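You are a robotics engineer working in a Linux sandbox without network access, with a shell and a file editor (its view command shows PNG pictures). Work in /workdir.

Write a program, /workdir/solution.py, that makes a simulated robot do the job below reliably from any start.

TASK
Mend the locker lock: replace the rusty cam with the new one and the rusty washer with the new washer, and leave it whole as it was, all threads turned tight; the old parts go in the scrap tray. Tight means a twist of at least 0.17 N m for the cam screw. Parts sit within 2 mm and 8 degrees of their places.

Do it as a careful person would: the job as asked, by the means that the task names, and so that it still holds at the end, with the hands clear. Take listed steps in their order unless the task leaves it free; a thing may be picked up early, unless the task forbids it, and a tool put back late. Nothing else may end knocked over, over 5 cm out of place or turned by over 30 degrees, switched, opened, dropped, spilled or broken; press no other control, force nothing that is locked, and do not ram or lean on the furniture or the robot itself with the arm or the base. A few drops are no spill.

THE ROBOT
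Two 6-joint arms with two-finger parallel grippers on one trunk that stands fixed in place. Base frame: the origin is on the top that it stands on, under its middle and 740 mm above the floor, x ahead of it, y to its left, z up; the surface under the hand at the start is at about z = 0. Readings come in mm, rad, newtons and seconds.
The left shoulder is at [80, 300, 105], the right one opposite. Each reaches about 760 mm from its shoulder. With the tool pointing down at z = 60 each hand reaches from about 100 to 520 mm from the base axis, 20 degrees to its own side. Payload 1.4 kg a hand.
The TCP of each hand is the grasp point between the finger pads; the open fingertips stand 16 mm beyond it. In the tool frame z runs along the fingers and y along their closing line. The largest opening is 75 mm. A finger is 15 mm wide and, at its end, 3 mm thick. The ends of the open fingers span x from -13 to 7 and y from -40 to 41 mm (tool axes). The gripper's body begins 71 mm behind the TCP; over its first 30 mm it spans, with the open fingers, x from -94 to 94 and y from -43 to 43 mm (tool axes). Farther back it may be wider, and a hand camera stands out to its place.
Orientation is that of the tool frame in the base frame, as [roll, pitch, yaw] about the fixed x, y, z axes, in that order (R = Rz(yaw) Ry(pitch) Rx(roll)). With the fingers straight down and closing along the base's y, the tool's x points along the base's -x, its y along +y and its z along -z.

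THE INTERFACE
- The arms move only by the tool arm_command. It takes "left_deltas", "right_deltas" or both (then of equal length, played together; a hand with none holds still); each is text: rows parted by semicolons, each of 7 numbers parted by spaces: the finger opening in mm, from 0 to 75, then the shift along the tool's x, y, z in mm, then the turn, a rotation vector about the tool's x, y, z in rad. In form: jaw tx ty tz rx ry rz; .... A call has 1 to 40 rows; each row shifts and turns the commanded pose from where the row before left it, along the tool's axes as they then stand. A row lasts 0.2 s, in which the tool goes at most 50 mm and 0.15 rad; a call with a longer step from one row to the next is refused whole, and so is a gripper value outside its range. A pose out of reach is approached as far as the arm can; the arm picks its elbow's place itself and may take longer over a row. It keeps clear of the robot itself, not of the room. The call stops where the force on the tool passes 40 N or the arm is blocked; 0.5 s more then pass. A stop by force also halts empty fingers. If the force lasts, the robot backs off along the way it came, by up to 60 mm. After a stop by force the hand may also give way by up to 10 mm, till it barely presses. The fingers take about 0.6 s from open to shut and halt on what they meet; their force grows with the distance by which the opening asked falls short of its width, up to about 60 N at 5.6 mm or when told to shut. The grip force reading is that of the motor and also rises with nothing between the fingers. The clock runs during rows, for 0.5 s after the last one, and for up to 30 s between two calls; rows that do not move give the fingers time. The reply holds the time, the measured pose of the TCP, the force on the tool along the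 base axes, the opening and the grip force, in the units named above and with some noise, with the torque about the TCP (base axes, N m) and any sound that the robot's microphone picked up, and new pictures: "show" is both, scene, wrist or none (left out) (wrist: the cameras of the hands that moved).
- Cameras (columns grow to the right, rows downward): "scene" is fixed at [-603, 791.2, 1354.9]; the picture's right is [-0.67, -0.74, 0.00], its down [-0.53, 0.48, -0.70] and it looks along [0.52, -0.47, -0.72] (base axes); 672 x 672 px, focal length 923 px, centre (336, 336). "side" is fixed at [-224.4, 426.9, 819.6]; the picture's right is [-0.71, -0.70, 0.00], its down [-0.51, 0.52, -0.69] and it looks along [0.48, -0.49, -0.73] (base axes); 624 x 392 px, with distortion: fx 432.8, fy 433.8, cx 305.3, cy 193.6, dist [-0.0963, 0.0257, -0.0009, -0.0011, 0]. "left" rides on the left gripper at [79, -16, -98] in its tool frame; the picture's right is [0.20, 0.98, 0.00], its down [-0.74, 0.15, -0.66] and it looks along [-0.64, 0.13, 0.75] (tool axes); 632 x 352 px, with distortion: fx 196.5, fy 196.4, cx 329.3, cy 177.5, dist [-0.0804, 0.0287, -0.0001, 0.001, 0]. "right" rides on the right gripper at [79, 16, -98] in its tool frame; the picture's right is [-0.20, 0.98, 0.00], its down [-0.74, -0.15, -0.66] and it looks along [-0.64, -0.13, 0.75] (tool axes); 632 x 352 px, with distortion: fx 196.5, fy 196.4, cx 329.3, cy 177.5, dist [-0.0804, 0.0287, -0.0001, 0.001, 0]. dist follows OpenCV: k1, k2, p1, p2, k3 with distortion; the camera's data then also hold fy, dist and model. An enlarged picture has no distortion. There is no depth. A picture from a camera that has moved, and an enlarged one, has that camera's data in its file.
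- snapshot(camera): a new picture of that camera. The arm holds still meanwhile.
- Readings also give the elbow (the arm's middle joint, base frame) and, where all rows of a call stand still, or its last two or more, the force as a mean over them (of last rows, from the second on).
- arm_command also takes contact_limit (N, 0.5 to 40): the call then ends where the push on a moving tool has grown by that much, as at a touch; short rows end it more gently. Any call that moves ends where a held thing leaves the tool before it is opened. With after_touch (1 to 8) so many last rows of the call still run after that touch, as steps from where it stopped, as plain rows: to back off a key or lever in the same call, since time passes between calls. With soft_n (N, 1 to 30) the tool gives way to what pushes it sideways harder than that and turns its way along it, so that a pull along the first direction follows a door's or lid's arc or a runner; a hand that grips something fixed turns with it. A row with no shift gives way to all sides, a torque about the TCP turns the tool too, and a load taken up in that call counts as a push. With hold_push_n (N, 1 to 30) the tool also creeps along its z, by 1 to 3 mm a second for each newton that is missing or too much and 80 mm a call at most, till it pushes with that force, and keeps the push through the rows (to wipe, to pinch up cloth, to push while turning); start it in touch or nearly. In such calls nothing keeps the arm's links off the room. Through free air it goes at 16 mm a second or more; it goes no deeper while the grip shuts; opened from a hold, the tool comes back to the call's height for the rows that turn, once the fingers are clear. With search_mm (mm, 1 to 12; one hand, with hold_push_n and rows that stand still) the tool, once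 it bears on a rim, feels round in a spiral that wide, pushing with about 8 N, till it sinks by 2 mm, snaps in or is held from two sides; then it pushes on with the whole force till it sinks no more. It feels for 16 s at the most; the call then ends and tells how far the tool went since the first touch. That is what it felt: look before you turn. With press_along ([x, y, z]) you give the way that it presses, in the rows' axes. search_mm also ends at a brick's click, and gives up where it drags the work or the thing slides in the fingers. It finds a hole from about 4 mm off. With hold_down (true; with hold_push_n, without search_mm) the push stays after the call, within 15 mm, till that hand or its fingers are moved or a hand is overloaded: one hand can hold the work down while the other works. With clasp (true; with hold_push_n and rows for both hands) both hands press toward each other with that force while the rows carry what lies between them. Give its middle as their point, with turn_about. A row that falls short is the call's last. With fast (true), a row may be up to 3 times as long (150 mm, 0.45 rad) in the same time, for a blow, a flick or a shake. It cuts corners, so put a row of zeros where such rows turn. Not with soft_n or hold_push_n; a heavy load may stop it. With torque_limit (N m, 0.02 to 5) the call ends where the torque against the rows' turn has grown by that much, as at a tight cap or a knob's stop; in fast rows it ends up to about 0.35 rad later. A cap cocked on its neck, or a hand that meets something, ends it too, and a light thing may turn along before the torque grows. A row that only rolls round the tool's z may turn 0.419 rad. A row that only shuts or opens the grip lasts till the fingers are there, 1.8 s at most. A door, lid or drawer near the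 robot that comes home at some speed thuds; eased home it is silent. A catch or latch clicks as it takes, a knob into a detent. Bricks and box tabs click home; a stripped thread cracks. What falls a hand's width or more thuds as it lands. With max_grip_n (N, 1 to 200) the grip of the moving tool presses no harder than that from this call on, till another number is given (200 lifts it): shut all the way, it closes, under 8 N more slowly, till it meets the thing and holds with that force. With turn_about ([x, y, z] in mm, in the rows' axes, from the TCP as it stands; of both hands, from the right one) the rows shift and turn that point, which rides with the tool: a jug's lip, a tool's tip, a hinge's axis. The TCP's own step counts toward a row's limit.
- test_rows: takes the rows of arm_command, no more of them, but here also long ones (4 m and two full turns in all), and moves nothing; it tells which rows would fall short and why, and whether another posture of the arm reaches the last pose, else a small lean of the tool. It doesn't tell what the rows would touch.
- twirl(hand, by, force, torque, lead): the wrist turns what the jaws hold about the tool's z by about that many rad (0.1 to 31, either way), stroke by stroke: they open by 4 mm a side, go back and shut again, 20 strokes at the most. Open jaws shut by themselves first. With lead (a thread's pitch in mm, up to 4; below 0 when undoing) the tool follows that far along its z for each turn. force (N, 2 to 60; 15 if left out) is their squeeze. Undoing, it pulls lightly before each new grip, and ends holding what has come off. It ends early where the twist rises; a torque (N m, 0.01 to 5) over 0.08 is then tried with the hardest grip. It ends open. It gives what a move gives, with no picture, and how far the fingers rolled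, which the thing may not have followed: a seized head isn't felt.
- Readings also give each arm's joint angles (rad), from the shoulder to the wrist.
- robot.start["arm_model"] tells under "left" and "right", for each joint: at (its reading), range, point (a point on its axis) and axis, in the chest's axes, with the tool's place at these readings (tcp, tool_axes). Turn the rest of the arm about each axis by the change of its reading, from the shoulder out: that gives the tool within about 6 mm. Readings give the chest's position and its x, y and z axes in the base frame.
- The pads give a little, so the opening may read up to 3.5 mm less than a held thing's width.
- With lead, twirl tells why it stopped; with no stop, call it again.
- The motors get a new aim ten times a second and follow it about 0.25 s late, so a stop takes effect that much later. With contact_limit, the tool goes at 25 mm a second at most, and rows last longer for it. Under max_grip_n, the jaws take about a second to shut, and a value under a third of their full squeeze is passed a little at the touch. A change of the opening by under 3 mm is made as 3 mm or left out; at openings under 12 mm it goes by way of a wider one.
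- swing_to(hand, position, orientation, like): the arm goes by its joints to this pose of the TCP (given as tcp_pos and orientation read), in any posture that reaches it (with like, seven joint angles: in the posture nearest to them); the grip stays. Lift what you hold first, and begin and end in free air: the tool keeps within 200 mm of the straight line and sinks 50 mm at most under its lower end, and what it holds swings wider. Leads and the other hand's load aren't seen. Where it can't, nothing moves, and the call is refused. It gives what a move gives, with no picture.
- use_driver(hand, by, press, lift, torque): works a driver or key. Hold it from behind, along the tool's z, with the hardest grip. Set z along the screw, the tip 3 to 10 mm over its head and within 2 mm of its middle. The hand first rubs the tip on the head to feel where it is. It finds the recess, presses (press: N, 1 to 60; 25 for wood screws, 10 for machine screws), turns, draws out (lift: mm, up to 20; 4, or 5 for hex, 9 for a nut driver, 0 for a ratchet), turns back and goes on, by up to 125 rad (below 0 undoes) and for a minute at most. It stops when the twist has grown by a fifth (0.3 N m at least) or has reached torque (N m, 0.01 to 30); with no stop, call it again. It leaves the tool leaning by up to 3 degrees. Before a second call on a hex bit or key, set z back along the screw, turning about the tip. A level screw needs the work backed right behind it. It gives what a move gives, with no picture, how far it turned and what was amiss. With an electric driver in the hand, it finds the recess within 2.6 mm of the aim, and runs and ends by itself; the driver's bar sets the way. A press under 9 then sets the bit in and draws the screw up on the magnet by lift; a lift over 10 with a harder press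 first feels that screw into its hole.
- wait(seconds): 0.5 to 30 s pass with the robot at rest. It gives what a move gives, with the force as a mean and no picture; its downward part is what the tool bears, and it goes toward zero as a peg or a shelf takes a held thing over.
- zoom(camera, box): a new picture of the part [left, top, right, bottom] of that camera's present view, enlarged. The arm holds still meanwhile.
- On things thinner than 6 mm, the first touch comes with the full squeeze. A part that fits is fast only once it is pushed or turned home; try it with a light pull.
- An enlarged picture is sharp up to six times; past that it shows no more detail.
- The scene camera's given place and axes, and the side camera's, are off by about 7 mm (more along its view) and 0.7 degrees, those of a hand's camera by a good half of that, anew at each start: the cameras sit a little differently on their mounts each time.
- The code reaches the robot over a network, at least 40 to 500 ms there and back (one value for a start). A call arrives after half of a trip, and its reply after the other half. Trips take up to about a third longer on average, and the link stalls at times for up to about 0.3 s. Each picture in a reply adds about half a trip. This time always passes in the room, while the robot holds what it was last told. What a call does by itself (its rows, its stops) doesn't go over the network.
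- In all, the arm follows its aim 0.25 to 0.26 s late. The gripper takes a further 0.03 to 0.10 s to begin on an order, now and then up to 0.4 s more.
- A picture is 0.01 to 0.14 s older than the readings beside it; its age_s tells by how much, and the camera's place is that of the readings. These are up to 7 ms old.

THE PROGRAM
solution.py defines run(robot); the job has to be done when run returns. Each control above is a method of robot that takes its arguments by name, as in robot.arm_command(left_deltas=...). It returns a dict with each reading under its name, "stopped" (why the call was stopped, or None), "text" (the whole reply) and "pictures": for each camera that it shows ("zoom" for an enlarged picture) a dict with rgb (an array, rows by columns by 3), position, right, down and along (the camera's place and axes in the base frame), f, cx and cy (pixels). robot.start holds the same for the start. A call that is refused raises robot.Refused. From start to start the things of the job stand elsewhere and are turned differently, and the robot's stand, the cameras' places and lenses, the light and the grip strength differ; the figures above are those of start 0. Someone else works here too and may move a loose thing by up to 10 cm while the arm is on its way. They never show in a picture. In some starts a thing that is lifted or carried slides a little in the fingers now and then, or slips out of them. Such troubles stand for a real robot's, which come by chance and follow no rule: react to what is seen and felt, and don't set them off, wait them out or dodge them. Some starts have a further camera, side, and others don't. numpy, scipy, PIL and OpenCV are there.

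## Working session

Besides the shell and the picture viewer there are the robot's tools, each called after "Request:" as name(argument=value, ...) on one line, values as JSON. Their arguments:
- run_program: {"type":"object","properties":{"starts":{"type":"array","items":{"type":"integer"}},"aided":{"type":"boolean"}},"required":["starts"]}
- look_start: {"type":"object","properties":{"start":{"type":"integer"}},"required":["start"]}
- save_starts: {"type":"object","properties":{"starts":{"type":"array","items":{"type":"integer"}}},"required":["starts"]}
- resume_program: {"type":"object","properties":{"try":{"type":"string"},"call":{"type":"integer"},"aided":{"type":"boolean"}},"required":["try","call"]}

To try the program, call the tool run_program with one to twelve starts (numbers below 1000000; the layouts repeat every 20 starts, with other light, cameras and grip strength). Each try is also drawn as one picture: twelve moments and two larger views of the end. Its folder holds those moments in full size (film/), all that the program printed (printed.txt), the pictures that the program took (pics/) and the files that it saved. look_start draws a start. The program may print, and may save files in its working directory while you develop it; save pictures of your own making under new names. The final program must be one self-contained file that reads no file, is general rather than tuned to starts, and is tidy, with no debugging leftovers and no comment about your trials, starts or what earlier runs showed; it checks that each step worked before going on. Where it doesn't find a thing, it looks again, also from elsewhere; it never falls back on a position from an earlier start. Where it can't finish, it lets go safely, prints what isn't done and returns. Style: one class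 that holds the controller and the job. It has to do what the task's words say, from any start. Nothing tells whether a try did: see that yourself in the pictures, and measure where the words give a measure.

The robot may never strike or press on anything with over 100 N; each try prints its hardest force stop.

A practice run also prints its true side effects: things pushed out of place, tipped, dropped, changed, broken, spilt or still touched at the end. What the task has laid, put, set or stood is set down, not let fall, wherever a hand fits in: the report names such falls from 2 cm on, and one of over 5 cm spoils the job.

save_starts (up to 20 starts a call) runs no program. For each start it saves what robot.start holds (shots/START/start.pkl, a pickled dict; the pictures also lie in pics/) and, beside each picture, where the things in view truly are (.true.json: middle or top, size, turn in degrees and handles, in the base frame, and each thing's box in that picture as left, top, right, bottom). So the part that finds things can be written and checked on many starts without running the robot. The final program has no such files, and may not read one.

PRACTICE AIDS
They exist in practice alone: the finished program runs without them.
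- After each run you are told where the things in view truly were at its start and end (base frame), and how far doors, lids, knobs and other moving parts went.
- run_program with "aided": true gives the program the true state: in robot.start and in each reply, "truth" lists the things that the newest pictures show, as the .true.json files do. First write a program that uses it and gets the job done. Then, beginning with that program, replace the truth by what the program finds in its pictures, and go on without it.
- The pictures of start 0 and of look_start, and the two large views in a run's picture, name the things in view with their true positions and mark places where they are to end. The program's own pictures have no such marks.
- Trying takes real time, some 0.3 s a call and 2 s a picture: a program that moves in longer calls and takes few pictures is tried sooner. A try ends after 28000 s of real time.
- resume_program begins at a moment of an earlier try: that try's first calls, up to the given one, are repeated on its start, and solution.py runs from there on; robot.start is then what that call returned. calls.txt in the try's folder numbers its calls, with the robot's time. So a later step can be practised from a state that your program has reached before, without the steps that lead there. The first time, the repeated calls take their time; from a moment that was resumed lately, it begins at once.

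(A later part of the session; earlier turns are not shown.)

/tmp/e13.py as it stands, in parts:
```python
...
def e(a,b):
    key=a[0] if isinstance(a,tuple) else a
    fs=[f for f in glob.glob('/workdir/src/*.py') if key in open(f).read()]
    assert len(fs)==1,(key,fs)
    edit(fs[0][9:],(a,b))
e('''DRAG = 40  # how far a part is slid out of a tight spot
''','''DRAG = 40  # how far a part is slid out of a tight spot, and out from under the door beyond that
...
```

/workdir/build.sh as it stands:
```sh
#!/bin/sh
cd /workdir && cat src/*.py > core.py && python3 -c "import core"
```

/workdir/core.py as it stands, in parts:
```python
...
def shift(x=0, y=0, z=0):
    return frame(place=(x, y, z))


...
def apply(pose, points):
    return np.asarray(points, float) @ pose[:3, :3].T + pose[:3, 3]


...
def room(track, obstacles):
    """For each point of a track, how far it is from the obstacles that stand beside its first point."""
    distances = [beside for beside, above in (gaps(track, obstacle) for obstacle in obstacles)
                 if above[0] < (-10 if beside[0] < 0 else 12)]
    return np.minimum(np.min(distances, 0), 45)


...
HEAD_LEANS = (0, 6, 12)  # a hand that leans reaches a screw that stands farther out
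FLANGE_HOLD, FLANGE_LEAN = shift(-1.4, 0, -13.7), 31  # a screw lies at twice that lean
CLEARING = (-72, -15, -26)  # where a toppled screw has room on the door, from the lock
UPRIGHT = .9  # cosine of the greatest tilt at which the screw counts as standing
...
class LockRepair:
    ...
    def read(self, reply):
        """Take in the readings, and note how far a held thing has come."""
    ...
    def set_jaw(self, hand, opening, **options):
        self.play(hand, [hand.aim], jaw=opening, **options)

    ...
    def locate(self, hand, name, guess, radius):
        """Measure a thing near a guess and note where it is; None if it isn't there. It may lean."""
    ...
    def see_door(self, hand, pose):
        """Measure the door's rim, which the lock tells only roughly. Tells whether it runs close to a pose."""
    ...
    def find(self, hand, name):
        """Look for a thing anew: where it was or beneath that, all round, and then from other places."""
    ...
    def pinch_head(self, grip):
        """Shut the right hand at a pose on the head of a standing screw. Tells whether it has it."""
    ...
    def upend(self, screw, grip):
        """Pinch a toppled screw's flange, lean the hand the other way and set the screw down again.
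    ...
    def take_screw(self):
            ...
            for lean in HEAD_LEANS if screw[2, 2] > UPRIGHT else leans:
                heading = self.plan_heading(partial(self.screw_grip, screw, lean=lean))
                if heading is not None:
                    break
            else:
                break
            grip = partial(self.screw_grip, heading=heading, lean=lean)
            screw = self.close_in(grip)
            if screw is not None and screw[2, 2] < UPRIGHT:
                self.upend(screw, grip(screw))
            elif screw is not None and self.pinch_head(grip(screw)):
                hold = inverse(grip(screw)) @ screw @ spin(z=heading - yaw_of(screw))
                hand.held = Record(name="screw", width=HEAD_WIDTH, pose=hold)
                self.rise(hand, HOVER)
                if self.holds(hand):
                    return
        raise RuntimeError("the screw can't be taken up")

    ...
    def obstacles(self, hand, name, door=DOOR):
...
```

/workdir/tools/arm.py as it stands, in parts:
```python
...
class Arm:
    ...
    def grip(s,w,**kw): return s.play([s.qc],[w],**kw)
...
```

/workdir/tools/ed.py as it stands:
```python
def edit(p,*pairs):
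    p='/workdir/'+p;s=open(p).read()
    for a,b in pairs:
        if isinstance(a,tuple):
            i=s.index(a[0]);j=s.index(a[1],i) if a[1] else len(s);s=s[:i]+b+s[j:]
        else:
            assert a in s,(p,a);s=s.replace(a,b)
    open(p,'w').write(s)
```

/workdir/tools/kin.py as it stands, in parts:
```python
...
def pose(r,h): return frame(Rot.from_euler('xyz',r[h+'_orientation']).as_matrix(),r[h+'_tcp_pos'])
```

```bash
cd /workdir; sed -n 925,1175p core.py
```

```text
            for hand in (first, self.other(first)):
                self.make_room(hand)
                for viewpoint in viewpoints:
                    with suppress(RuntimeError):
                        self.travel(hand, self.viewpoint(hand, *viewpoint))
                    names = self.spot(hand, names)
                    if not names:
                        return
        raise RuntimeError("not found: " + ", ".join(names))

    def find(self, hand, name):
        """Look for a thing anew: where it was or beneath that, all round, and then from other places."""
        known = self.places[name]
        if np.linalg.norm((hand.pose - known)[:2, 3]) > 120:
            self.make_room(hand)
            above = self.overhead(hand, shift(*known[:3, 3]) @ reaching(self.bearing(hand, known[:3, 3])))
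            with suppress(RuntimeError):
                self.travel(hand, self.forward(hand, above)[0])
        self.play(hand, self.way_up(hand))
        self.aim_here()
        for height in (known[2, 3], *(z for z in THINGS[name][2] if abs(z - known[2, 3]) > 12)):
            if height < 80 and self.locate(hand, name, shift(z=height - known[2, 3]) @ known, 60) is not None:
                return
        if self.spot(hand, [name]):
            self.survey([name], hand)

    def other(self, hand):
        return self.left if hand is self.right else self.right

    def make_room(self, hand):
        other = self.other(hand)
        for _ in range(3):
            if other.pose[1, 3] * other.side < 280:
                self.park(other)
                self.keep_screw()

    # -- turning the screw

    def see_cam(self, guess, radius, screw_height=None):
        """The pose of the cam on the lock, by a close look of the right hand, and the picture."""
        for wider in (0, 15, 30):
            view = self.look(self.right, apply(guess, (9, 0, 0)), 44 + 1.6 * (radius + wider))
            if screw_height is not None:
                view.screens.append(silhouette(view, apply(guess @ shift(z=screw_height), SCREW.head)))
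            pose = search(view, STACK, guess, radius + wider)
            if pose is not None:
                return pose, view
        return None, view

    @staticmethod
    def over(thing, heading, height, lean=0):
        """The tool pose that has the fingertips at a height over a thing."""
        return thing @ shift(z=height) @ reaching(heading - yaw_of(thing), lean)

    def map_lock(self):
        """Measure the lock all along a stroke, as the readings' error changes with the wrist's turn."""
        hand = self.right
        for _ in range(3):
            lock, self.ring = level(self.places["lock"]), {}
            headings = self.bearing(hand, lock[:3, 3]) + np.linspace(STROKE, -STROKE, 5)
            self.make_room(hand)
            self.travel(hand, self.over(lock, headings[0], 50), jaw=50)
            lock = self.locate(hand, "lock", lock, 40)
            for heading in headings:
                if lock is not None:
                    self.play(hand, self.orbit(lambda _: lock, heading, 22))
                    lock = self.ring[heading] = self.see_cam(lock, 12)[0]
            if lock is not None:
                self.places["lock"] = hand.lock = self.ring[headings[2]]
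                self.places["door"] = level(hand.lock)
                return
            self.find(hand, "lock")
        raise RuntimeError("the lock isn't to be seen from close by")

    def lock_at(self, heading):
        headings = sorted(self.ring)
        share = np.interp(heading, headings, range(len(headings)))
        index = min(int(share), len(headings) - 2)
        return blend(self.ring[headings[index]], self.ring[headings[index + 1]], share - index)

    def heading(self, hand, pose):
        """Which way a tool pose faces, within half a turn of the arm's own direction."""
        bearing = self.bearing(hand, pose[:3, 3])
        return bearing + wrap(yaw_of(pose) + 180 - bearing)

    def orbit(self, lock_at, heading, height):
        """The right hand's way round the lock's axis to a heading, at a height over the cam."""
        hand = self.right
        first = self.heading(hand, hand.command)
        path = self.line(hand, self.over(lock_at(first), first, height))
        for between in np.linspace(first, heading, int(abs(heading - first) / 7.5) + 2)[1:]:
            path += self.line(hand, self.over(lock_at(between), between, height), start=path[-1])
        return path

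    def twist(self, turn, pull=0, step=7.5, **limits):
        """Turn the gripped screw by so many degrees (undoing if above 0), aiming mm above its thread.

        Tells how far the hand turned, how far it rose beyond the thread's lead, and if the twist stopped it.
        """
        hand = self.right
        first = self.heading(hand, hand.pose)
        grip = inverse(self.lock_at(first)) @ hand.pose

        def threaded(angle):
            return self.lock_at(first + angle) @ shift(z=PITCH * angle / 360) @ spin(z=angle) @ grip

        path = [hand.aim]
        for angle in np.linspace(0, turn, int(abs(turn) / step) + 2)[1:]:
            path += self.line(hand, shift(z=pull) @ threaded(angle), start=path[-1])
        stopped = self.play(hand, path[1:], **limits)
        turned = self.heading(hand, hand.pose) - first
        return Record(turned=turned, rise=(hand.pose - threaded(turned))[2, 3],
                      resisted="torque" in (stopped or "") and hand.width > 7)

    def see_screw(self, guess, height):
        """The pose of the screw that stands in the lock, or None, and its height over the cam."""
        cam, view = self.see_cam(guess, 5, height)
        if cam is None:
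            return None, height
        view.screens.pop()
        starts = [cam @ shift(z=max(height + more, 0)) for more in (0, -.8, .8, -1.6, 1.6)]
        screw = measure(view, SCREW, starts, least=.4, slack=(.15, .15, 1, .1, .1, .1), reach=.5)
        return screw, (height if screw is None else (inverse(cam) @ screw)[2, 3])

    def pinch_head(self, grip):
        """Shut the right hand at a pose on the head of a standing screw. Tells whether it has it."""
        hand = self.right
        for higher in (0, .8):
            if not self.trim(hand, shift(z=higher) @ grip, (1.2, 1.2, .55, 2.5)):
                break
            self.set_jaw(hand, 0, max_grip_n=FULL_GRIP)
            width = hand.width
            if 7.5 < width < HEAD_WIDTH:
                return True
            self.set_jaw(hand, 24)
            if width < HEAD_WIDTH:
                break
        return False

    def grip_screw(self, heading, height):
        """Take the head of the screw that stands in the lock. Gives the screw's height."""
        for _ in range(5):
            self.play(self.right, self.orbit(self.lock_at, heading, height + 10), jaw=24)
            screw, height = self.see_screw(self.lock_at(heading), height)
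            if screw is not None and self.pinch_head(self.over(screw, heading, HEAD_GRIP)):
                return height
        raise RuntimeError("the screw's head can't be gripped")

    def unscrew(self):
        """Undo the screw stroke by stroke, at last under a light pull, until it comes away in the fingers."""
        hand, height = self.right, 0
        for _ in range(60):
            try:
                height = self.grip_screw(min(self.ring), height)
            except RuntimeError:
                if height < LAST_TURNS:
                    raise
                self.places["screw"] = self.places["lock"]
                self.take_screw()
                return
            pull = 14 if height > LAST_TURNS else 3
            stroke = self.twist(2 * STROKE, pull=pull)
            if stroke.rise > 4 and hand.width > 7 and height > LAST_TURNS:
                hand.held = Record(name="screw", width=HEAD_WIDTH, pose=inverse(HEAD_HOLD))
                return
            if hand.width > 7:
                self.twist(-15, pull=pull / 2)
                height += PITCH * (stroke.turned - 15) / 360
            self.set_jaw(hand, 24)
        raise RuntimeError("the screw doesn't come out")

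    def screw_in(self, height):
        """Turn the screw in stroke by stroke until it bears on the cam, and then tighten it."""
        for _ in range(20):
            run_up = RUN_UP * (height < .6)
            height = self.grip_screw(max(self.ring) - run_up, height)
            if run_up:
                self.twist(run_up)
            stroke = self.twist(-2 * STROKE, pull=-2, torque_limit=SNUG)
            self.set_jaw(self.right, 24)
            if (stroke.resisted and height < 1.2 or height < -.2) and self.tighten():
                return
            height = max(0, height + PITCH * (stroke.turned + run_up) / 360)
        raise RuntimeError("the screw doesn't get tight")

    def tighten(self):
        """Turn the screw slowly onto its seat. Tells whether it withstood the twist that is asked for.

        A tight screw follows the run-up only in part, so the stop comes early; the rest is then made up.
        """
        for torque in TIGHT:
            self.grip_screw(np.median(list(self.ring)), 0)
            back = self.twist(RUN_UP).turned
            stroke = self.twist(-RUN_UP - 28, pull=-3, step=2, torque_limit=torque)
            if stroke.resisted and back + stroke.turned > 6:
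                self.twist(-back - stroke.turned - 5, pull=-3, step=2)
            self.set_jaw(self.right, 24)
            if stroke.resisted:
                return True
        return False

    # -- carrying the screw

    def see_held_screw(self, also=None):
        """Measure the held screw anew. Gives its pose, None if it is gone, and the picture."""
        hand = self.right
        middle = apply(hand.pose @ hand.held.pose, (0, 0, -5))
        view = self.look(hand, middle, 40) if also is None else self.look(hand, (middle + also) / 2, 52)
        if hand.width < 6:
            return None, view
        starts = [hand.pose @ inverse(HEAD_HOLD) @ shift(x, 0, 2.5) @ spin(y=tilt) @ shift(z=-2.5)
                  for x in np.arange(-6, 4.6, .75) for tilt in (0, -9, 9, -18, 18)]
        screw = measure(view, HELD_SCREW, starts, least=.5, slack=(1, 1, .2, 1, 4, .01), reach=.5)
        if screw is None:
            starts = [start @ shift(z=-1.5) for start in starts] + [hand.pose @ hand.held.pose]
            screw = measure(view, HELD_SCREW, starts, least=.5, slack=(2, 2, 1.5, 6, 10, .01), reach=1)
        if screw is not None:
            hand.held.pose = inverse(hand.pose) @ screw
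            view.screens.append(silhouette(view, apply(screw, SCREW.hull), 4))
        return screw, view

    def see_hole(self, shape, guess, radius):
        """Measure the held screw and the thing with the hole beneath it. Gives the latter, or None."""
        screw, view = self.see_held_screw(guess[:3, 3])
        if screw is None:
            return None
        return search(view, shape, guess, radius, yaws=(-4, 0, 4), heights=(-radius / 3, 0, radius / 3),
                      least=.5, slack=(4, 4, 3, 1, 1, 2))

    def follow_hole(self, shape, guess):
        """Measure the thing with the hole again, while the screw is close over it."""
        hand = self.right
        view = self.look(hand, guess[:3, 3], 52)
        view.screens.append(silhouette(view, apply(hand.pose @ hand.held.pose, SCREW.hull), 8))
        seen = search(view, shape, guess, 4, yaws=(0,), heights=(-1.5, 0, 1.5), least=.5,
                      slack=(3, 3, 2, .7, .7, 1.5))
        return guess if seen is None or np.linalg.norm((seen - guess)[:3, 3]) > 4.5 else seen

    def over_hole(self, hole, heading, height):
        """The tool pose that holds the screw upright with its tip at a height over a hole."""
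        tip = hole @ shift(z=height) @ spin(z=heading - yaw_of(hole))
        return self.holding_at(self.right, tip @ inverse(SCREW_TIP))

    def lower_screw(self, shape, hole, heading):
        """Steer the held screw's tip into a hole by sight. Tells whether it is in."""
        hand = self.right
        for height, radius in ((20, 12), (9, 6)):
            self.glide(hand, self.over_hole(hole, heading, height))
            hole = self.see_hole(shape, hole, radius)
            if hole is None:
                return False
```

```bash
cd /workdir; sed -n 1560,1844p core.py; grep -n "def see_door" -A24 core.py; grep -n "def locate" -A34 core.py
```

```text
        if self.locate(hand, name, self.places[name], 40) is None:
            self.failed.append(plan.poses[0])
        else:
            self.see_door(hand, self.places[name])
            self.drag(self.best(self.drags(hand, name), (4, 0)), name)
        self.find(hand, name)

    def drag(self, plan, name):
        """Reach in to a part along the way that it is to go, press on it and draw it back."""
        if plan is None:
            return
        hand, (start, end), known = plan.hand, plan.poses, self.places[name]
        self.travel(hand, shift(z=50) @ end, jaw=plan.opening)
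        self.glide(hand, shift(z=14) @ end)
        if plan.opening and self.locate(hand, name, known, 15) is not None:
            start, end = (shift(*(self.places[name] - known)[:3, 3]) @ pose for pose in plan.poses)
        self.glide(hand, shift(z=11) @ start)
        tip = FINGERTIPS @ shift(y=np.sign(-start[2, 1]) * OPEN_FINGER * bool(plan.opening))
        near = self.trim(hand, shift(z=3) @ start, (1.5, 1.5, 1.5, 3), 6, point=tip)
        self.failed = [] if near else self.failed + [start]
        press = shift(z=-12 if near else 11)
        path = self.line(hand, press @ start, step=3, start=hand.joints)
        self.play(hand, path + self.line(hand, press @ end, step=3, start=path[-1]))
        self.rise(hand, 60)
        self.set_jaw(hand, 60)

    def fetch(self, name):
        """Get a cam or washer into the fingers of the better hand. Gives that hand."""
        for _ in range(12):
            plan = self.choose_grip(name)
            if plan is None or plan.cost > CRAMPED or len(self.failed) > 1:
                with suppress(RuntimeError):
                    self.drag_clear(name)
                plan = self.choose_grip(name)
            if (plan.hand if plan else self.right).held:
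                self.park_screw()
                continue
            if plan is None:
                raise RuntimeError(f"the {name} is out of reach")
            try:
                if self.pick(plan, name):
                    return plan.hand
            except RuntimeError:
                self.failed.append(plan.poses[0])
            self.find(plan.hand, name)
        raise RuntimeError(f"the {name} can't be picked up")

    def lay_down(self, hand, place):
        """Lay the held part in the tray or on the board. Tells whether it got there."""
        middle = apply(hand.held.pose, (*THINGS[hand.held.name][0].face.mean(0), 0))
        for _ in range(4):
            plan, known = self.best(self.drops(hand, place, middle), (15, 4)), self.places[place]
            if plan is None:
                return False
            self.make_room(hand)
            self.travel(hand, shift(z=70) @ plan.poses[0])
            seen = self.locate(hand, place, known, 40)
            if seen is None:
                self.find(hand, place)
            elif np.linalg.norm((seen - known)[:2, 3]) < 40:
                plan = self.best(self.drops(hand, place, middle), (5, 0)) or plan
                break
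        else:
            raise RuntimeError(f"the {place} isn't to be seen from close by")
        self.glide(hand, shift(z=62) @ plan.poses[0])
        if not self.holds(hand):
            return False
        self.play(hand, self.line(hand, shift(z=-8) @ plan.poses[0], step=8))
        arrived = self.holds(hand)
        self.laid.append(plan.point)
        self.let_go(hand, hand.held.width + 10)
        return arrived

    def in_tray(self, name):
        local = inverse(self.places["tray"]) @ self.places[name]
        return abs(local[0, 3]) < 62 and abs(local[1, 3]) < 52 and local[2, 3] < -5

    def regain(self, hand, name):
        """Set aside a part that the hand couldn't deliver, or let it be lost, and find it again."""
        if self.holds(hand) and not self.lay_down(hand, "board") and self.holds(hand):
            raise RuntimeError(f"there is no place for the {name}")
        hand.held = None
        self.set_jaw(hand, 60)
        self.find(hand, name)

    # -- seating a plate

    @staticmethod
    def holding_at(hand, pose):
        """The tool pose that puts the held thing at a pose."""
        return pose @ inverse(hand.held.pose)

    def plan_seating(self, hand, shape):
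        """Choose among the turns in which the held plate fits the spindle. Tells whether one will do."""
        lock, part = self.lock_for(hand), hand.held.pose
        poses = [lock @ spin(z=yaw) @ inverse(part) for yaw in range(0, 360, shape.period)]
        for pose in sorted(poses, key=lambda each: self.awkwardness(hand, each, 30, ())):
            if tilt_of(pose) < SEATING_LEAN and self.within_reach(hand, pose, 0):
                hand.held.pose = inverse(pose) @ lock
                return True
        return False

    def see_beneath(self, hand, also=None):
        """Measure the held plate. Gives its pose or None, and the picture of what shows past it."""
        part, view = self.see_held(hand, also)
        if part is not None:
            view.screens.append(plate_screen(view, part, THINGS[hand.held.name][0].outline))
        return part, view

    @staticmethod
    def see_spindle(view, shape, guess):
        """The pose of the spindle's end, by what shows in the held plate's hole and past its rim, or None.

        Under a washer too little shows to tell the height, so the guess has to give that.
        """
        lock, play = (LOCK_WITH_WASHER, 1) if shape is CAM else (BARE_LOCK, .01)
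        starts = [guess @ shift(x, y) for x, y in product((-3, 0, 3), repeat=2)]
        for each in (SPINDLE, lock):
            ranked = candidates(view, each, None, guess, 7, (-3, 0, 3), (0, -2 * play))
            starts += [pose for _, pose in ranked[:3]]
        return measure(view, lock, starts, share=.1, slack=(3, 3, play, .3, .3, 1.5), reach=1.2)

    def steer_on(self, hand, shape, lock):
        """Nudge the held plate about on the spindle's end until it sinks. Gives the lock as last seen."""
        before, blind = np.inf, 0
        for _ in range(14):
            part, view = self.see_beneath(hand)
            if part is None or blind > 4 or (height := (inverse(lock) @ part)[2, 3]) < .7:
                break
            end = lock if shape is CAM else lock @ shift(z=min(height - ON_SPINDLE, 1))
            seen, aside = self.see_spindle(view, shape, end), np.inf
            blind = blind + 1 if seen is None else 0
            if seen is not None:
                lock, end = seen @ inverse(end) @ lock, seen
                aside, height = np.linalg.norm((inverse(lock) @ part)[:2, 3]), (inverse(lock) @ part)[2, 3]
            if max(aside, before) < .45 and height < ON_SPINDLE:
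                break
            stuck = max(.7, .75 * before) < aside
            before = np.inf if stuck else aside
            lift = np.clip(height - ON_SPINDLE, 0, 1.4) + .4 if stuck else -1.1
            goal = end @ shift(z=ON_SPINDLE + lift)
            self.trim(hand, self.holding_at(hand, goal), (.15, .15, .45, 2), 1, False, hand.held.pose)
        return lock

    def press_home(self, hand, depth):
        """Push the held plate down. Tells whether the square then stops its turn and shows in its hole."""
        pressed, yaws = shift(z=-13 - depth) @ hand.pose @ hand.held.pose, []
        self.play(hand, self.line(hand, self.holding_at(hand, pressed), step=3, start=hand.joints))
        for turn in (-12, 12, 2):
            self.play(hand, self.line(hand, self.holding_at(hand, pressed @ spin(z=turn))))
            yaws.append(yaw_of(inverse(pressed) @ hand.pose @ hand.held.pose))
        part, view = self.see_held(hand)
        if part is None or yaws[1] - yaws[0] > 19.5:
            return False
        tips = apply(inverse(hand.held.pose), [(-4.2, 0, 16), (7, 0, 16)])[:, 2].min()
        spindle = part @ shift(z=depth or min(0, tips + 3))
        bore = search(view, BORE, spindle, 2, yaws=(0,), heights=(0,), least=.5, slack=(2, 2, *[.01] * 4))
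        return bore is not None and np.linalg.norm((inverse(spindle) @ bore)[:2, 3]) < .9

    def see_lock(self, hand, lock):
        """Measure the lock past the held plate. None if either isn't to be seen."""
        cam = THINGS[hand.held.name][0] is CAM
        radius = 30 if hand.lock is None else 12
        for clear in (22, -22, 0) if cam and hand.held.pose[0, 0] > .5 else (0, 18, -18):
            self.glide(hand, self.holding_at(hand, lock @ shift(0, clear, 40)))
            part, view = self.see_beneath(hand, apply(lock, (0, 0, -8 if cam else -20)))
            if part is None:
                return None
            seen = search(view, LOCK_WITH_WASHER if cam else BARE_LOCK, lock, radius, yaws=(0,),
                          heights=np.linspace(-radius, radius, 3) / 4, least=.5,
                          slack=np.array([4, 4, 2, 1, 1, 1.5]) * radius / 12)
            if seen is not None:
                return seen
        return None

    def seat(self, hand):
        """Put the held plate on the spindle. Tells whether it lies there."""
        shape = THINGS[hand.held.name][0]
        lock = self.lock_for(hand)
        if not self.plan_seating(hand, shape):
            return False
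        self.travel(hand, self.holding_at(hand, shift(z=40) @ lock))
        for _ in range(3):
            lock = self.see_lock(hand, lock)
            if lock is None:
                return False
            for _ in range(2):
                self.glide(hand, self.holding_at(hand, lock @ shift(z=14)))
                for height, tolerance, tries in ((5, (.6, .6, 1, 1), 6), (2.5, (.4, .4, .5, 2), 1)):
                    goal = self.holding_at(hand, lock @ shift(z=height))
                    self.trim(hand, goal, tolerance, tries, tries > 1, hand.held.pose)
                lock = self.steer_on(hand, shape, lock)
                if self.press_home(hand, 3 * (shape is WASHER)):
                    self.let_go(hand, hand.held.width + 12)
                    return True
                blocked = (inverse(lock) @ hand.pose @ hand.held.pose)[2, 3]
                lock = lock @ shift(z=np.clip(blocked + 1 - ON_SPINDLE, -1, 3))
                self.rise(hand, 20)
                if not self.holds(hand) or tilt_of(self.holding_at(hand, lock)) > SEATING_LEAN:
                    return False
        return False

    # -- the job

    def get_ready(self):
        names = ["tray", "new cam", "new washer", "board", "lock"]
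        for hand in self.hands:
            self.make_room(hand)
            self.calibrate(hand)
            names = self.spot(hand, names)
        if names:
            self.survey(names, self.right)
        self.map_lock()

    def scrap(self, name):
        """Take an old part off the lock and lay it in the tray."""
        known = self.right.lock if self.left.lock is None else self.left.lock
        self.places[name] = known @ shift(z=-3 * (name == "rusty washer"))
        for _ in range(5):
            hand = self.fetch(name)
            if self.lay_down(hand, "tray"):
                self.find(hand, "tray")
            else:
                self.regain(hand, name)
            if self.in_tray(name):
                return
        raise RuntimeError(f"the {name} doesn't get into the tray")

    def fit_new(self, name):
        """Put a new part on the spindle."""
        for _ in range(5):
            hand = self.fetch(name)
            if self.seat(hand):
                return
            self.regain(hand, name)
        raise RuntimeError(f"the {name} doesn't go onto the spindle")

    def put_screw_back(self):
        if not self.holds(self.right):
            self.take_screw()
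        self.start_thread()
        self.screw_in(5.5)

    def inspect(self):
        """See that the new cam lies as the old one did, under a screw that is down."""
        heading = np.median(list(self.ring))
        self.play(self.right, self.orbit(self.lock_at, heading, 22), jaw=50)
        cam = self.see_cam(self.lock_at(heading), 5, 0)[0]
        if cam is None or abs(yaw_of(inverse(self.lock_at(heading)) @ cam)) > 8:
            raise RuntimeError("the cam doesn't lie as it did")

    def withdraw(self):
        """Set down whatever is still held and take both hands out of the way."""
        for hand in sorted(self.hands, key=lambda each: each.pose[1, 3] * each.side):
            with suppress(RuntimeError, self.robot.Refused):
                if self.holds(hand) and hand.held.name == "screw":
                    self.park_screw()
                elif self.holds(hand):
                    self.lay_down(hand, "board")
            with suppress(RuntimeError, self.robot.Refused):
                if self.holds(hand):
                    self.play(hand, self.line(hand, shift(z=-hand.pose[2, 3]) @ hand.pose), contact_limit=6)
                self.set_jaw(hand, max(hand.width + 10, 24))
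                self.park(hand)

    def run(self):
        steps = [("find the parts", self.get_ready),
                 ("take the screw out", self.unscrew),
                 *[(f"scrap the {name}", partial(self.scrap, name)) for name in OLD_PARTS],
                 *[(f"fit the {name}", partial(self.fit_new, name)) for name in NEW_PARTS],
                 ("put the screw back and tighten it", self.put_screw_back),
                 ("check the lock", self.inspect)]
        try:
            while steps:
                self.failed = []
                steps[0][1]()
                steps.pop(0)
            print("Done: the lock is mended and the old parts are in the tray.")
        except Exception as trouble:
            print(f"Stopped, as {trouble}. Not done: {'; '.join(name for name, _ in steps)}.")
        self.withdraw()


def run(robot):
    LockRepair(robot).run()
903:    def see_door(self, hand, pose):
904-        """Measure the door's rim, which the lock tells only roughly. Tells whether it runs close to a pose."""
905-        if not self.ring:
906-            return False
907-        door = self.places["door"] = level(self.lock_for(hand))
908-        near = shift(*(inverse(door) @ pose)[:2, 3], -20)
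909-        rim = DOOR_RIM - np.r_[near[:3, 3], np.zeros(4)]
910-        distances = np.linalg.norm(rim[:, :2], axis=1)
911-        if distances.min() > 80 or self.on_lock(pose):
912-            return False
913-        seen = search(self.look(hand), Record(edges=rim[distances < 110], size=60), door @ near, 20,
914-                      yaws=(-4, 0, 4), heights=(0,), least=.7, share=.15, slack=(8, 8, 2, 2, 2, 4))
915-        if seen is not None:
916-            self.places["door"] = level(seen) @ inverse(near)
917-        return seen is not None and distances.min() < 45
918-
919-    def on_lock(self, pose):
920-        return np.linalg.norm((pose - self.places["lock"])[:3, 3]) < 25
921-
922-    def survey(self, names, first):
923-        """Look from one place after another until all these things are found."""
924-        for viewpoints in (VIEWPOINTS[:3], VIEWPOINTS[3:]):
925-            for hand in (first, self.other(first)):
926-                self.make_room(hand)
927-                for viewpoint in viewpoints:
870:    def locate(self, hand, name, guess, radius):
871-        """Measure a thing near a guess and note where it is; None if it isn't there. It may lean."""
872-        shape, colour, heights = THINGS[name]
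873-        if len(heights) == 1:
874-            guess = shift(z=heights[0] - guess[2, 3]) @ level(guess)
875-        view = self.look(hand, apply(guess, (*shape.face.mean(0), 0)), 1.25 * shape.size + 1.6 * radius)
876-        view.screens += self.decoys(view, name)
877-        anew = radius > 10
878-        yaws, colour, least = (range(0, shape.period, 10), colour, .55) if anew else ((-6, 0, 6), None, .5)
879-        span, overlook = min(radius / 2, 12), (view.pose - guess)[2, 3]
880-        steps = np.linspace(-span, span, 3 + 2 * int(9 * span / max(overlook, 30)))
881-        pose = None
882-        if name in MOUNTED and self.on_lock(guess):
883-            pose = search(view, MOUNTED[name], guess, radius, colour, yaws, steps, least=least + .11 * anew)
884-        toppled = shape is LOOSE_SCREW and guess[2, 2] < UPRIGHT
885-        if colour is RED:
886-            pose = search_red(view, shape, guess)
887-        elif pose is None and not (toppled and anew):
888-            pose = (search_hard if toppled else search)(view, shape, guess, radius, colour, yaws, steps,
889-                                                        least=least)
890-        if pose is None and name in OLD_PARTS + NEW_PARTS and guess[2, 3] < 25 and self.see_door(hand, guess):
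891-            past = Record(**vars(view))
892-            past.screens = view.screens + [silhouette(view, apply(self.places["door"], DOOR_PANEL))]
893-            pose = search_hard(past, shape, guess, radius, colour, yaws, steps, least=.64, share=.3)
894-        if pose is None and anew and len(heights) > 1:
895-            pose = search_hard(view, shape, level(guess), radius, colour, yaws, (-8, -2, 4), shape.tilts,
896-                               least=.56 if shape is LOOSE_SCREW else .6)
897-        if pose is None or not -25 < pose[2, 3] < 90:
898-            return None
899-        turn = yaw_of(inverse(guess) @ pose)
900-        self.places[name] = pose @ spin(z=wrap(turn, shape.period) - turn)
901-        return self.places[name]
902-
903-    def see_door(self, hand, pose):
904-        """Measure the door's rim, which the lock tells only roughly. Tells whether it runs close to a pose."""
```

```bash
cd /workdir; tail -60 runs/083_start183/printed.txt | cut -c1-220; echo ------; tail -50 runs/082_start188/printed.txt | cut -c1-220
```

```text
Traceback (most recent call last):
  File "solution.py", line 1971, in go
    try: body(J)
         ~~~~^^^
  File "solution.py", line 1983, in a
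    fresh(J); J.places['screw']=shift(402,-103,42); J.take_screw(); J.start_thread()
                                                    ~~~~~~~~~~~~^^
  File "solution.py", line 1913, in f
    r=getattr(LockRepair,name)(s,*a);s.mark('_'.join([name,*a]).replace(' ','_'));return r
  File "solution.py", line 1344, in take_screw
    raise RuntimeError("the screw can't be taken up")
<run_path>.RuntimeError: the screw can't be taken up

------
 ~~~~~~~^^^^^^^^^^^^^^
  File "solution.py", line 1592, in fetch
    self.drag_clear(name)
    ~~~~~~~~~~~~~~~^^^^^^
  File "solution.py", line 1919, in drag_clear
    LockRepair.drag_clear(s,name);log(s.robot.n,'drag_clear',s.places[name][:3,3])
    ~~~~~~~~~~~~~~~~~~~~~^^^^^^^^
  File "solution.py", line 1565, in drag_clear
    self.find(hand, name)
    ~~~~~~~~~^^^^^^^^^^^^
  File "solution.py", line 1907, in f
    r=getattr(LockRepair,name)(s,*a,**k)
  File "solution.py", line 949, in find
    self.survey([name], hand)
    ~~~~~~~~~~~^^^^^^^^^^^^^^
  File "solution.py", line 1975, in <lambda>
    Dev.survey=lambda *a: 1/0
                          ~^~
ZeroDivisionError: division by zero
```

```bash
cd /workdir; grep -n "def spot" -A26 core.py | head -70
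cat > /tmp/e18.py <<'EOF'
exec(open('/tmp/e13.py').read().split("e('''DRAG")[0])
e('''        for _ in range(14):
            hand.held = None
            self.set_jaw(hand, 24)
            self.find(hand, "screw")
            screw = self.places["screw"]
            self.see_door(hand, screw)
            cramped = room(screw[None, :3, 3], self.obstacles(hand, "screw"))[0] < 35
            leans = (0, FLANGE_LEAN) if cramped else (FLANGE_LEAN, 0)
            for lean in HEAD_LEANS if screw[2, 2] > UPRIGHT else leans:
''','''        misjudged = False
        for _ in range(14):
            hand.held = None
            self.set_jaw(hand, 24)
            if not misjudged:
                self.find(hand, "screw")
            screw = self.places["screw"]
            standing = screw[2, 2] > UPRIGHT
            self.see_door(hand, screw)
            cramped = (room(screw[None, :3, 3], self.obstacles(hand, "screw"))[0] < 35
                       and np.linalg.norm(screw[:2, 3] - apply(self.places["door"], CLEARING)[:2]) > 35)
            leans = (0, FLANGE_LEAN) if cramped else (FLANGE_LEAN, 0)
            for lean in HEAD_LEANS if standing else leans:
''')
e('''            if screw is not None and screw[2, 2] < UPRIGHT:
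                self.upend(screw, grip(screw))
            elif screw is not None and self.pinch_head(grip(screw)):
''','''            misjudged = standing and screw is not None and screw[2, 2] < UPRIGHT
            if screw is None or misjudged:
                continue
            if screw[2, 2] < UPRIGHT:
                self.upend(screw, grip(screw))
            elif self.pinch_head(grip(screw)):
''')
e('''        """Measure the door's rim, which the lock tells only roughly. Tells whether it runs close to a pose."""
''','''        """Measure the door's rim, which the lock tells only roughly. Tells if it shows close to a pose."""
''')
EOF
python3 /tmp/e18.py; ./build.sh; awk 'length>112' core.py
```

```text
845:    def spot(self, hand, names):
846-        """Search a hand's whole view for things and note where they are. Gives those not found."""
847-        wide = self.look(hand)
848-        return [name for name in names if not self.spot_one(hand, wide, name)]
849-
850:    def spot_one(self, hand, wide, name):
851-        """Look closely at the likeliest places in a wide picture, one after another."""
852-        shape, colour, heights = THINGS[name]
853-        wide = Record(**vars(wide) | {"screens": wide.screens + self.decoys(wide, name)})
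854-        ground = shift(*apply(hand.pose, (-20, 0, 0))[:2])
855-        small = shape.size < 50
856-        for _ in range(5 if small else 2):
857-            score, guess = candidates(wide, shape, colour, ground, 230, range(0, shape.period, 12), heights)[0]
858-            if score < .38:
859-                break
860-            drawn = small and guess[0, 3] > LEAFLET_FROM
861-            if not drawn and self.locate(hand, name, guess, 14 + shape.size / 5) is not None:
862-                return True
863-            wide.screens.append(silhouette(wide, apply(guess, prism(arc(min(shape.size / 2, 25))[::4], 0))))
864-        return False
865-
866-    def decoys(self, view, name):
867-        """Screens for what looks like a thing but isn't: the bolts on the door's clamps pass for the screw."""
868-        return [silhouette(view, apply(self.places["door"], bolt)) for bolt in BOLTS if name == "screw"]
869-
870-    def locate(self, hand, name, guess, radius):
871-        """Measure a thing near a guess and note where it is; None if it isn't there. It may lean."""
872-        shape, colour, heights = THINGS[name]
873-        if len(heights) == 1:
874-            guess = shift(z=heights[0] - guess[2, 3]) @ level(guess)
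875-        view = self.look(hand, apply(guess, (*shape.face.mean(0), 0)), 1.25 * shape.size + 1.6 * radius)
876-        view.screens += self.decoys(view, name)
```

```bash
cd /workdir; cat > /tmp/e19.py <<'EOF'
exec(open('/tmp/e13.py').read().split("e('''DRAG")[0])
e('''            if not drawn and self.locate(hand, name, guess, 14 + shape.size / 5) is not None:
                return True
''','''            if not drawn and self.locate(hand, name, guess, 14 + shape.size / 5) is not None:
                self.see_door(hand, self.places[name])
                return True
''')
e('''            if height < 80 and self.locate(hand, name, shift(z=height - known[2, 3]) @ known, 60) is not None:
                return
''','''            if height < 80 and self.locate(hand, name, shift(z=height - known[2, 3]) @ known, 60) is not None:
                self.see_door(hand, self.places[name])
                return
''')
e('''            standing = screw[2, 2] > UPRIGHT
            self.see_door(hand, screw)
''','''            standing = screw[2, 2] > UPRIGHT
''')
e('''free < -6
''','''free < (2 if self.failed else -6)
''')
EOF
python3 /tmp/e19.py; ./build.sh; awk 'length>112' core.py; python3 -m pyflakes core.py 2>&1 | head; grep -n "self.ring" core.py | head -5; grep -n "print(\|open(\|import " core.py; cp core.py solution.py; mkdir -p /tmp/src_084; cp src/*.py /tmp/src_084/
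```

```text
python3.13: No module named pyflakes
549:        self.places, self.ring, self.laid, self.failed = {}, {}, [], []
906:        if not self.ring:
985:            lock, self.ring = level(self.places["lock"]), {}
993:                    lock = self.ring[heading] = self.see_cam(lock, 12)[0]
995:                self.places["lock"] = hand.lock = self.ring[headings[2]]
7:from contextlib import suppress
8:from functools import partial
9:from itertools import product
10:from types import SimpleNamespace as Record
12:import cv2
13:import numpy as np
14:from scipy.optimize import least_squares
15:from scipy.spatial.transform import Rotation
1845:            print("Done: the lock is mended and the old parts are in the tray.")
1847:            print(f"Stopped, as {trouble}. Not done: {'; '.join(name for name, _ in steps)}.")
```

Request:
run_program(starts=[192,193,194,195,196,197,198,199,200,201], aided=false)

```text
start 192: the program ran to its end; ended at 1003 s after 437 calls; force stops 0; side effects: none; picture: runs/084_start192/film.png
truly, at the start (base frame, mm): new washer middle [191.0, -40.0, 2.0], turned -123.0 degrees; new cam middle [245.0, 118.0, 18.0], turned -97.0 degrees; cam screw middle [300.0, -90.0, 57.0], turned -90.0 degrees; rusty cam middle [300.0, -79.0, 58.0], turned -90.0 degrees; rusty washer middle [300.0, -90.0, 55.0], turned -90.0 degrees; scrap tray top [268.0, 262.0, 4.0], turned -93.0 degrees; red scrap tray middle [268.0, 262.0, 15.0], turned -93.0 degrees; cross screwdriver middle [388.0, 86.0, 15.0], turned -99.0 degrees; leaflet middle [610.0, -125.0, 133.0], turned -94.0 degrees; spares board middle [266.0, 81.0, 10.0], turned -97.0 degrees
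truly, at the end (base frame, mm): new washer middle [300.0, -90.0, 55.0], turned -92.0 degrees; new cam middle [301.0, -80.0, 58.0], turned -93.0 degrees; cam screw middle [300.0, -90.0, 57.0], turned 67.0 degrees; rusty cam middle [265.0, 283.0, 6.0], turned -8.0 degrees; rusty washer middle [265.0, 242.0, 6.0], turned -19.0 degrees; scrap tray top [268.0, 262.0, 4.0], turned -93.0 degrees; red scrap tray middle [268.0, 262.0, 15.0], turned -93.0 degrees; cross screwdriver middle [388.0, 86.0, 15.0], turned -99.0 degrees; spares board middle [265.0, 81.0, 10.0], turned -97.0 degrees; leaflet middle [610.0, -125.0, 133.0], turned -94.0 degrees
Done: the lock is mended and the old parts are in the tray.

start 193: the program ran to its end; ended at 1025 s after 589 calls; force stops 0; side effects: none; picture: runs/084_start193/film.png
truly, at the start (base frame, mm): new washer middle [170.0, -255.0, 2.0], turned 65.0 degrees; new cam middle [184.0, -113.0, 18.0], turned -127.0 degrees; cam screw middle [300.0, -190.0, 57.0], turned -90.0 degrees; rusty cam middle [300.0, -179.0, 58.0], turned -90.0 degrees; rusty washer middle [300.0, -190.0, 55.0], turned -90.0 degrees; scrap tray top [174.0, 87.0, 4.0], turned -71.0 degrees; leaflet middle [569.0, -174.0, 133.0], turned -89.0 degrees; spares board middle [183.0, -156.0, 10.0], turned -127.0 degrees; cross screwdriver middle [323.0, -44.0, 15.0], turned -86.0 degrees; red scrap tray middle [174.0, 87.0, 15.0], turned -71.0 degrees
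truly, at the end (base frame, mm): new washer middle [300.0, -190.0, 55.0], turned 2.0 degrees; new cam middle [300.0, -179.0, 58.0], turned -92.0 degrees; cam screw middle [300.0, -190.0, 57.0], turned 21.0 degrees; rusty cam middle [179.0, 72.0, 6.0], turned -109.0 degrees; rusty washer middle [167.0, 100.0, 7.0], turned -17.0 degrees; scrap tray top [174.0, 87.0, 4.0], turned -71.0 degrees; leaflet middle [569.0, -174.0, 133.0], turned -89.0 degrees; spares board middle [184.0, -156.0, 10.0], turned -127.0 degrees; red scrap tray middle [174.0, 87.0, 15.0], turned -71.0 degrees; cross screwdriver middle [323.0, -44.0, 15.0], turned -86.0 degrees
Done: the lock is mended and the old parts are in the tray.

start 194: the program ran to its end; ended at 1604 s after 1007 calls; force stops 0; side effects: none; picture: runs/084_start194/film.png
truly, at the start (base frame, mm): new washer middle [170.0, -74.0, 10.0], turned 100.0 degrees; new cam middle [143.0, 42.0, 18.0], turned -108.0 degrees; cam screw middle [300.0, -90.0, 57.0], turned -90.0 degrees; rusty cam middle [300.0, -79.0, 58.0], turned -90.0 degrees; rusty washer middle [300.0, -90.0, 55.0], turned -90.0 degrees; scrap tray top [389.0, 263.0, 4.0], turned -109.0 degrees; red scrap tray middle [389.0, 263.0, 15.0], turned -109.0 degrees; leaflet middle [592.0, -124.0, 133.0], turned -89.0 degrees; cross screwdriver middle [269.0, 38.0, 15.0], turned -86.0 degrees; spares board middle [156.0, 2.0, 10.0], turned -108.0 degrees
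truly, at the end (base frame, mm): new washer middle [190.0, 35.0, 10.0], turned -144.0 degrees; new cam middle [143.0, 43.0, 18.0], turned -108.0 degrees; cam screw middle [188.0, -7.0, 18.0], turned 0.0 degrees; rusty cam middle [388.0, 283.0, 6.0], turned 4.0 degrees; rusty washer middle [379.0, 246.0, 6.0], turned -8.0 degrees; scrap tray top [389.0, 263.0, 4.0], turned -109.0 degrees; red scrap tray middle [389.0, 263.0, 15.0], turned -109.0 degrees; leaflet middle [592.0, -124.0, 133.0], turned -89.0 degrees; cross screwdriver middle [269.0, 38.0, 15.0], turned -86.0 degrees
Stopped, as the new washer doesn't go onto the spindle. Not done: fit the new washer; fit the new cam; put the screw back and tighten it; check the lock.

start 195: the program ran to its end; ended at 901 s after 828 calls; force stops 0; side effects: none; picture: runs/084_start195/film.png
truly, at the start (base frame, mm): new washer middle [230.0, -123.0, 2.0], turned -147.0 degrees; new cam middle [230.0, 25.0, 18.0], turned -89.0 degrees; cam screw middle [300.0, -190.0, 57.0], turned -90.0 degrees; rusty cam middle [300.0, -179.0, 58.0], turned -90.0 degrees; rusty washer middle [300.0, -190.0, 55.0], turned -90.0 degrees; scrap tray top [174.0, 147.0, 4.0], turned -93.0 degrees; leaflet middle [600.0, -300.0, 133.0], turned -82.0 degrees; cross screwdriver middle [406.0, -85.0, 15.0], turned -83.0 degrees; red scrap tray middle [174.0, 147.0, 15.0], turned -93.0 degrees; spares board middle [256.0, -9.0, 10.0], turned -89.0 degrees
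truly, at the end (base frame, mm): new washer middle [300.0, -190.0, 55.0], turned 178.0 degrees; new cam middle [301.0, -179.0, 58.0], turned -93.0 degrees; cam screw middle [300.0, -190.0, 57.0], turned 90.0 degrees; rusty cam middle [166.0, 126.0, 6.0], turned -102.0 degrees; rusty washer middle [171.0, 164.0, 7.0], turned -11.0 degrees; scrap tray top [172.0, 147.0, 4.0], turned -93.0 degrees; leaflet middle [600.0, -300.0, 133.0], turned -82.0 degrees; red scrap tray middle [172.0, 147.0, 15.0], turned -93.0 degrees; cross screwdriver middle [406.0, -85.0, 15.0], turned -83.0 degrees; spares board middle [251.0, -24.0, 10.0], turned -102.0 degrees
Done: the lock is mended and the old parts are in the tray.

start 196: the program ran to its end; ended at 1037 s after 533 calls; force stops 0; side effects: none; picture: runs/084_start196/film.png
truly, at the start (base frame, mm): new washer middle [129.0, 21.0, 2.0], turned 78.0 degrees; new cam middle [169.0, -2.0, 18.0], turned -108.0 degrees; cam screw middle [300.0, -190.0, 57.0], turned -90.0 degrees; rusty cam middle [300.0, -179.0, 58.0], turned -90.0 degrees; rusty washer middle [300.0, -190.0, 55.0], turned -90.0 degrees; scrap tray top [235.0, 169.0, 4.0], turned -108.0 degrees; leaflet middle [578.0, -400.0, 133.0], turned -81.0 degrees; red scrap tray middle [235.0, 169.0, 15.0], turned -108.0 degrees; cross screwdriver middle [397.0, 5.0, 15.0], turned -59.0 degrees; spares board middle [182.0, -42.0, 10.0], turned -108.0 degrees
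truly, at the end (base frame, mm): new washer middle [300.0, -190.0, 55.0], turned -1.0 degrees; new cam middle [301.0, -179.0, 58.0], turned -93.0 degrees; cam screw middle [300.0, -190.0, 57.0], turned 60.0 degrees; rusty cam middle [226.0, 148.0, 6.0], turned -111.0 degrees; rusty washer middle [238.0, 139.0, 8.0], turned -24.0 degrees; scrap tray top [236.0, 169.0, 4.0], turned -108.0 degrees; leaflet middle [578.0, -400.0, 133.0], turned -81.0 degrees; red scrap tray middle [236.0, 169.0, 15.0], turned -108.0 degrees; cross screwdriver middle [397.0, 5.0, 15.0], turned -59.0 degrees; spares board middle [182.0, -42.0, 10.0], turned -108.0 degrees
Done: the lock is mended and the old parts are in the tray.

start 197: the program ran to its end; ended at 1052 s after 520 calls; force stops 0; side effects: none; picture: runs/084_start197/film.png
truly, at the start (base frame, mm): new washer middle [289.0, 125.0, 10.0], turned -119.0 degrees; new cam middle [230.0, 170.0, 18.0], turned -124.0 degrees; cam screw middle [300.0, -40.0, 57.0], turned -90.0 degrees; rusty cam middle [300.0, -29.0, 58.0], turned -90.0 degrees; rusty washer middle [300.0, -40.0, 55.0], turned -90.0 degrees; scrap tray top [410.0, 313.0, 4.0], turned -110.0 degrees; red scrap tray middle [410.0, 313.0, 15.0], turned -110.0 degrees; cross screwdriver middle [370.0, 115.0, 15.0], turned -89.0 degrees; leaflet middle [554.0, -127.0, 133.0], turned -86.0 degrees; spares board middle [232.0, 127.0, 10.0], turned -124.0 degrees
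truly, at the end (base frame, mm): new washer middle [300.0, -40.0, 55.0], turned -4.0 degrees; new cam middle [300.0, -29.0, 58.0], turned -91.0 degrees; cam screw middle [300.0, -40.0, 57.0], turned 69.0 degrees; rusty cam middle [423.0, 338.0, 6.0], turned -87.0 degrees; rusty washer middle [410.0, 301.0, 6.0], turned -3.0 degrees; scrap tray top [412.0, 318.0, 4.0], turned -108.0 degrees; red scrap tray middle [412.0, 318.0, 15.0], turned -108.0 degrees; cross screwdriver middle [370.0, 115.0, 15.0], turned -89.0 degrees; spares board middle [231.0, 127.0, 10.0], turned -124.0 degrees; leaflet middle [554.0, -127.0, 133.0], turned -86.0 degrees
Done: the lock is mended and the old parts are in the tray.

start 198: the program ran to its end; ended at 894 s after 475 calls; force stops 0; side effects: none; picture: runs/084_start198/film.png
truly, at the start (base frame, mm): new washer middle [174.0, -43.0, 10.0], turned 72.0 degrees; new cam middle [195.0, 55.0, 18.0], turned -121.0 degrees; cam screw middle [300.0, -140.0, 57.0], turned -90.0 degrees; rusty cam middle [300.0, -129.0, 58.0], turned -90.0 degrees; rusty washer middle [300.0, -140.0, 55.0], turned -90.0 degrees; scrap tray top [355.0, 243.0, 4.0], turned -67.0 degrees; red scrap tray middle [355.0, 243.0, 15.0], turned -67.0 degrees; leaflet middle [587.0, -223.0, 133.0], turned -93.0 degrees; cross screwdriver middle [415.0, -31.0, 15.0], turned -86.0 degrees; spares board middle [199.0, 12.0, 10.0], turned -121.0 degrees
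truly, at the end (base frame, mm): new washer middle [300.0, -140.0, 55.0], turned -2.0 degrees; new cam middle [301.0, -130.0, 58.0], turned -95.0 degrees; cam screw middle [300.0, -140.0, 57.0], turned 61.0 degrees; rusty cam middle [347.0, 262.0, 6.0], turned -7.0 degrees; rusty washer middle [364.0, 224.0, 6.0], turned -15.0 degrees; scrap tray top [355.0, 243.0, 4.0], turned -67.0 degrees; red scrap tray middle [355.0, 243.0, 15.0], turned -67.0 degrees; leaflet middle [587.0, -223.0, 133.0], turned -93.0 degrees; cross screwdriver middle [415.0, -31.0, 15.0], turned -86.0 degrees; spares board middle [198.0, 12.0, 10.0], turned -121.0 degrees
Done: the lock is mended and the old parts are in the tray.

start 199: the program ran to its end; ended at 1070 s after 455 calls; force stops 0; side effects: none; picture: runs/084_start199/film.png
truly, at the start (base frame, mm): new washer middle [194.0, -96.0, 2.0], turned -67.0 degrees; new cam middle [183.0, 70.0, 18.0], turned -58.0 degrees; cam screw middle [300.0, -90.0, 57.0], turned -90.0 degrees; rusty cam middle [300.0, -79.0, 58.0], turned -90.0 degrees; rusty washer middle [300.0, -90.0, 55.0], turned -90.0 degrees; scrap tray top [273.0, 267.0, 4.0], turned -101.0 degrees; red scrap tray middle [273.0, 267.0, 15.0], turned -101.0 degrees; leaflet middle [594.0, -134.0, 133.0], turned -99.0 degrees; cross screwdriver middle [343.0, 36.0, 15.0], turned -94.0 degrees; spares board middle [223.0, 54.0, 10.0], turned -58.0 degrees
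truly, at the end (base frame, mm): new washer middle [300.0, -90.0, 55.0], turned -176.0 degrees; new cam middle [300.0, -80.0, 58.0], turned -91.0 degrees; cam screw middle [300.0, -90.0, 57.0], turned 70.0 degrees; rusty cam middle [269.0, 294.0, 6.0], turned -3.0 degrees; rusty washer middle [274.0, 251.0, 6.0], turned -74.0 degrees; scrap tray top [273.0, 267.0, 4.0], turned -101.0 degrees; red scrap tray middle [273.0, 267.0, 15.0], turned -101.0 degrees; leaflet middle [594.0, -134.0, 133.0], turned -99.0 degrees; cross screwdriver middle [343.0, 36.0, 15.0], turned -94.0 degrees; spares board middle [223.0, 54.0, 10.0], turned -58.0 degrees
Done: the lock is mended and the old parts are in the tray.

start 200: the program ran to its end; ended at 909 s after 447 calls; force stops 0; side effects: none; picture: runs/084_start200/film.png
truly, at the start (base frame, mm): new washer middle [183.0, 151.0, 2.0], turned -78.0 degrees; new cam middle [188.0, 63.0, 18.0], turned -114.0 degrees; cam screw middle [300.0, -90.0, 57.0], turned -90.0 degrees; rusty cam middle [300.0, -79.0, 58.0], turned -90.0 degrees; rusty washer middle [300.0, -90.0, 55.0], turned -90.0 degrees; scrap tray top [270.0, 260.0, 4.0], turned -98.0 degrees; red scrap tray middle [270.0, 260.0, 15.0], turned -98.0 degrees; leaflet middle [602.0, -145.0, 133.0], turned -87.0 degrees; cross screwdriver middle [338.0, 6.0, 15.0], turned -78.0 degrees; spares board middle [197.0, 21.0, 10.0], turned -114.0 degrees
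truly, at the end (base frame, mm): new washer middle [300.0, -90.0, 55.0], turned -92.0 degrees; new cam middle [301.0, -80.0, 58.0], turned -94.0 degrees; cam screw middle [300.0, -90.0, 57.0], turned 71.0 degrees; rusty cam middle [268.0, 281.0, 6.0], turned -5.0 degrees; rusty washer middle [267.0, 244.0, 6.0], turned -15.0 degrees; scrap tray top [271.0, 260.0, 4.0], turned -98.0 degrees; red scrap tray middle [271.0, 260.0, 15.0], turned -98.0 degrees; leaflet middle [602.0, -145.0, 133.0], turned -87.0 degrees; cross screwdriver middle [338.0, 6.0, 15.0], turned -78.0 degrees; spares board middle [197.0, 21.0, 10.0], turned -114.0 degrees
Done: the lock is mended and the old parts are in the tray.

start 201: the program ran to its end; ended at 579 s after 284 calls; force stops 0; side effects: none; picture: runs/084_start201/film.png
truly, at the start (base frame, mm): new washer middle [225.0, -40.0, 2.0], turned 34.0 degrees; new cam middle [197.0, 133.0, 18.0], turned -108.0 degrees; cam screw middle [300.0, -90.0, 57.0], turned -90.0 degrees; rusty cam middle [300.0, -79.0, 58.0], turned -90.0 degrees; rusty washer middle [300.0, -90.0, 55.0], turned -90.0 degrees; scrap tray top [379.0, 275.0, 4.0], turned -86.0 degrees; red scrap tray middle [379.0, 275.0, 15.0], turned -86.0 degrees; cross screwdriver middle [390.0, 47.0, 15.0], turned -97.0 degrees; spares board middle [210.0, 92.0, 10.0], turned -108.0 degrees; leaflet middle [609.0, -64.0, 133.0], turned -84.0 degrees
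truly, at the end (base frame, mm): new washer middle [213.0, 120.0, 24.0], turned 83.0 degrees; new cam middle [197.0, 133.0, 18.0], turned -107.0 degrees; cam screw middle [242.0, 84.0, 18.0], turned 46.0 degrees; rusty cam middle [381.0, 294.0, 6.0], turned 4.0 degrees; rusty washer middle [385.0, 254.0, 6.0], turned -33.0 degrees; scrap tray top [379.0, 275.0, 4.0], turned -86.0 degrees; red scrap tray middle [379.0, 275.0, 15.0], turned -86.0 degrees; cross screwdriver middle [390.0, 47.0, 15.0], turned -97.0 degrees; spares board middle [210.0, 93.0, 10.0], turned -108.0 degrees; leaflet middle [609.0, -64.0, 133.0], turned -84.0 degrees
Stopped, as not found: new washer. Not done: fit the new washer; fit the new cam; put the screw back and tighten it; check the lock.
```

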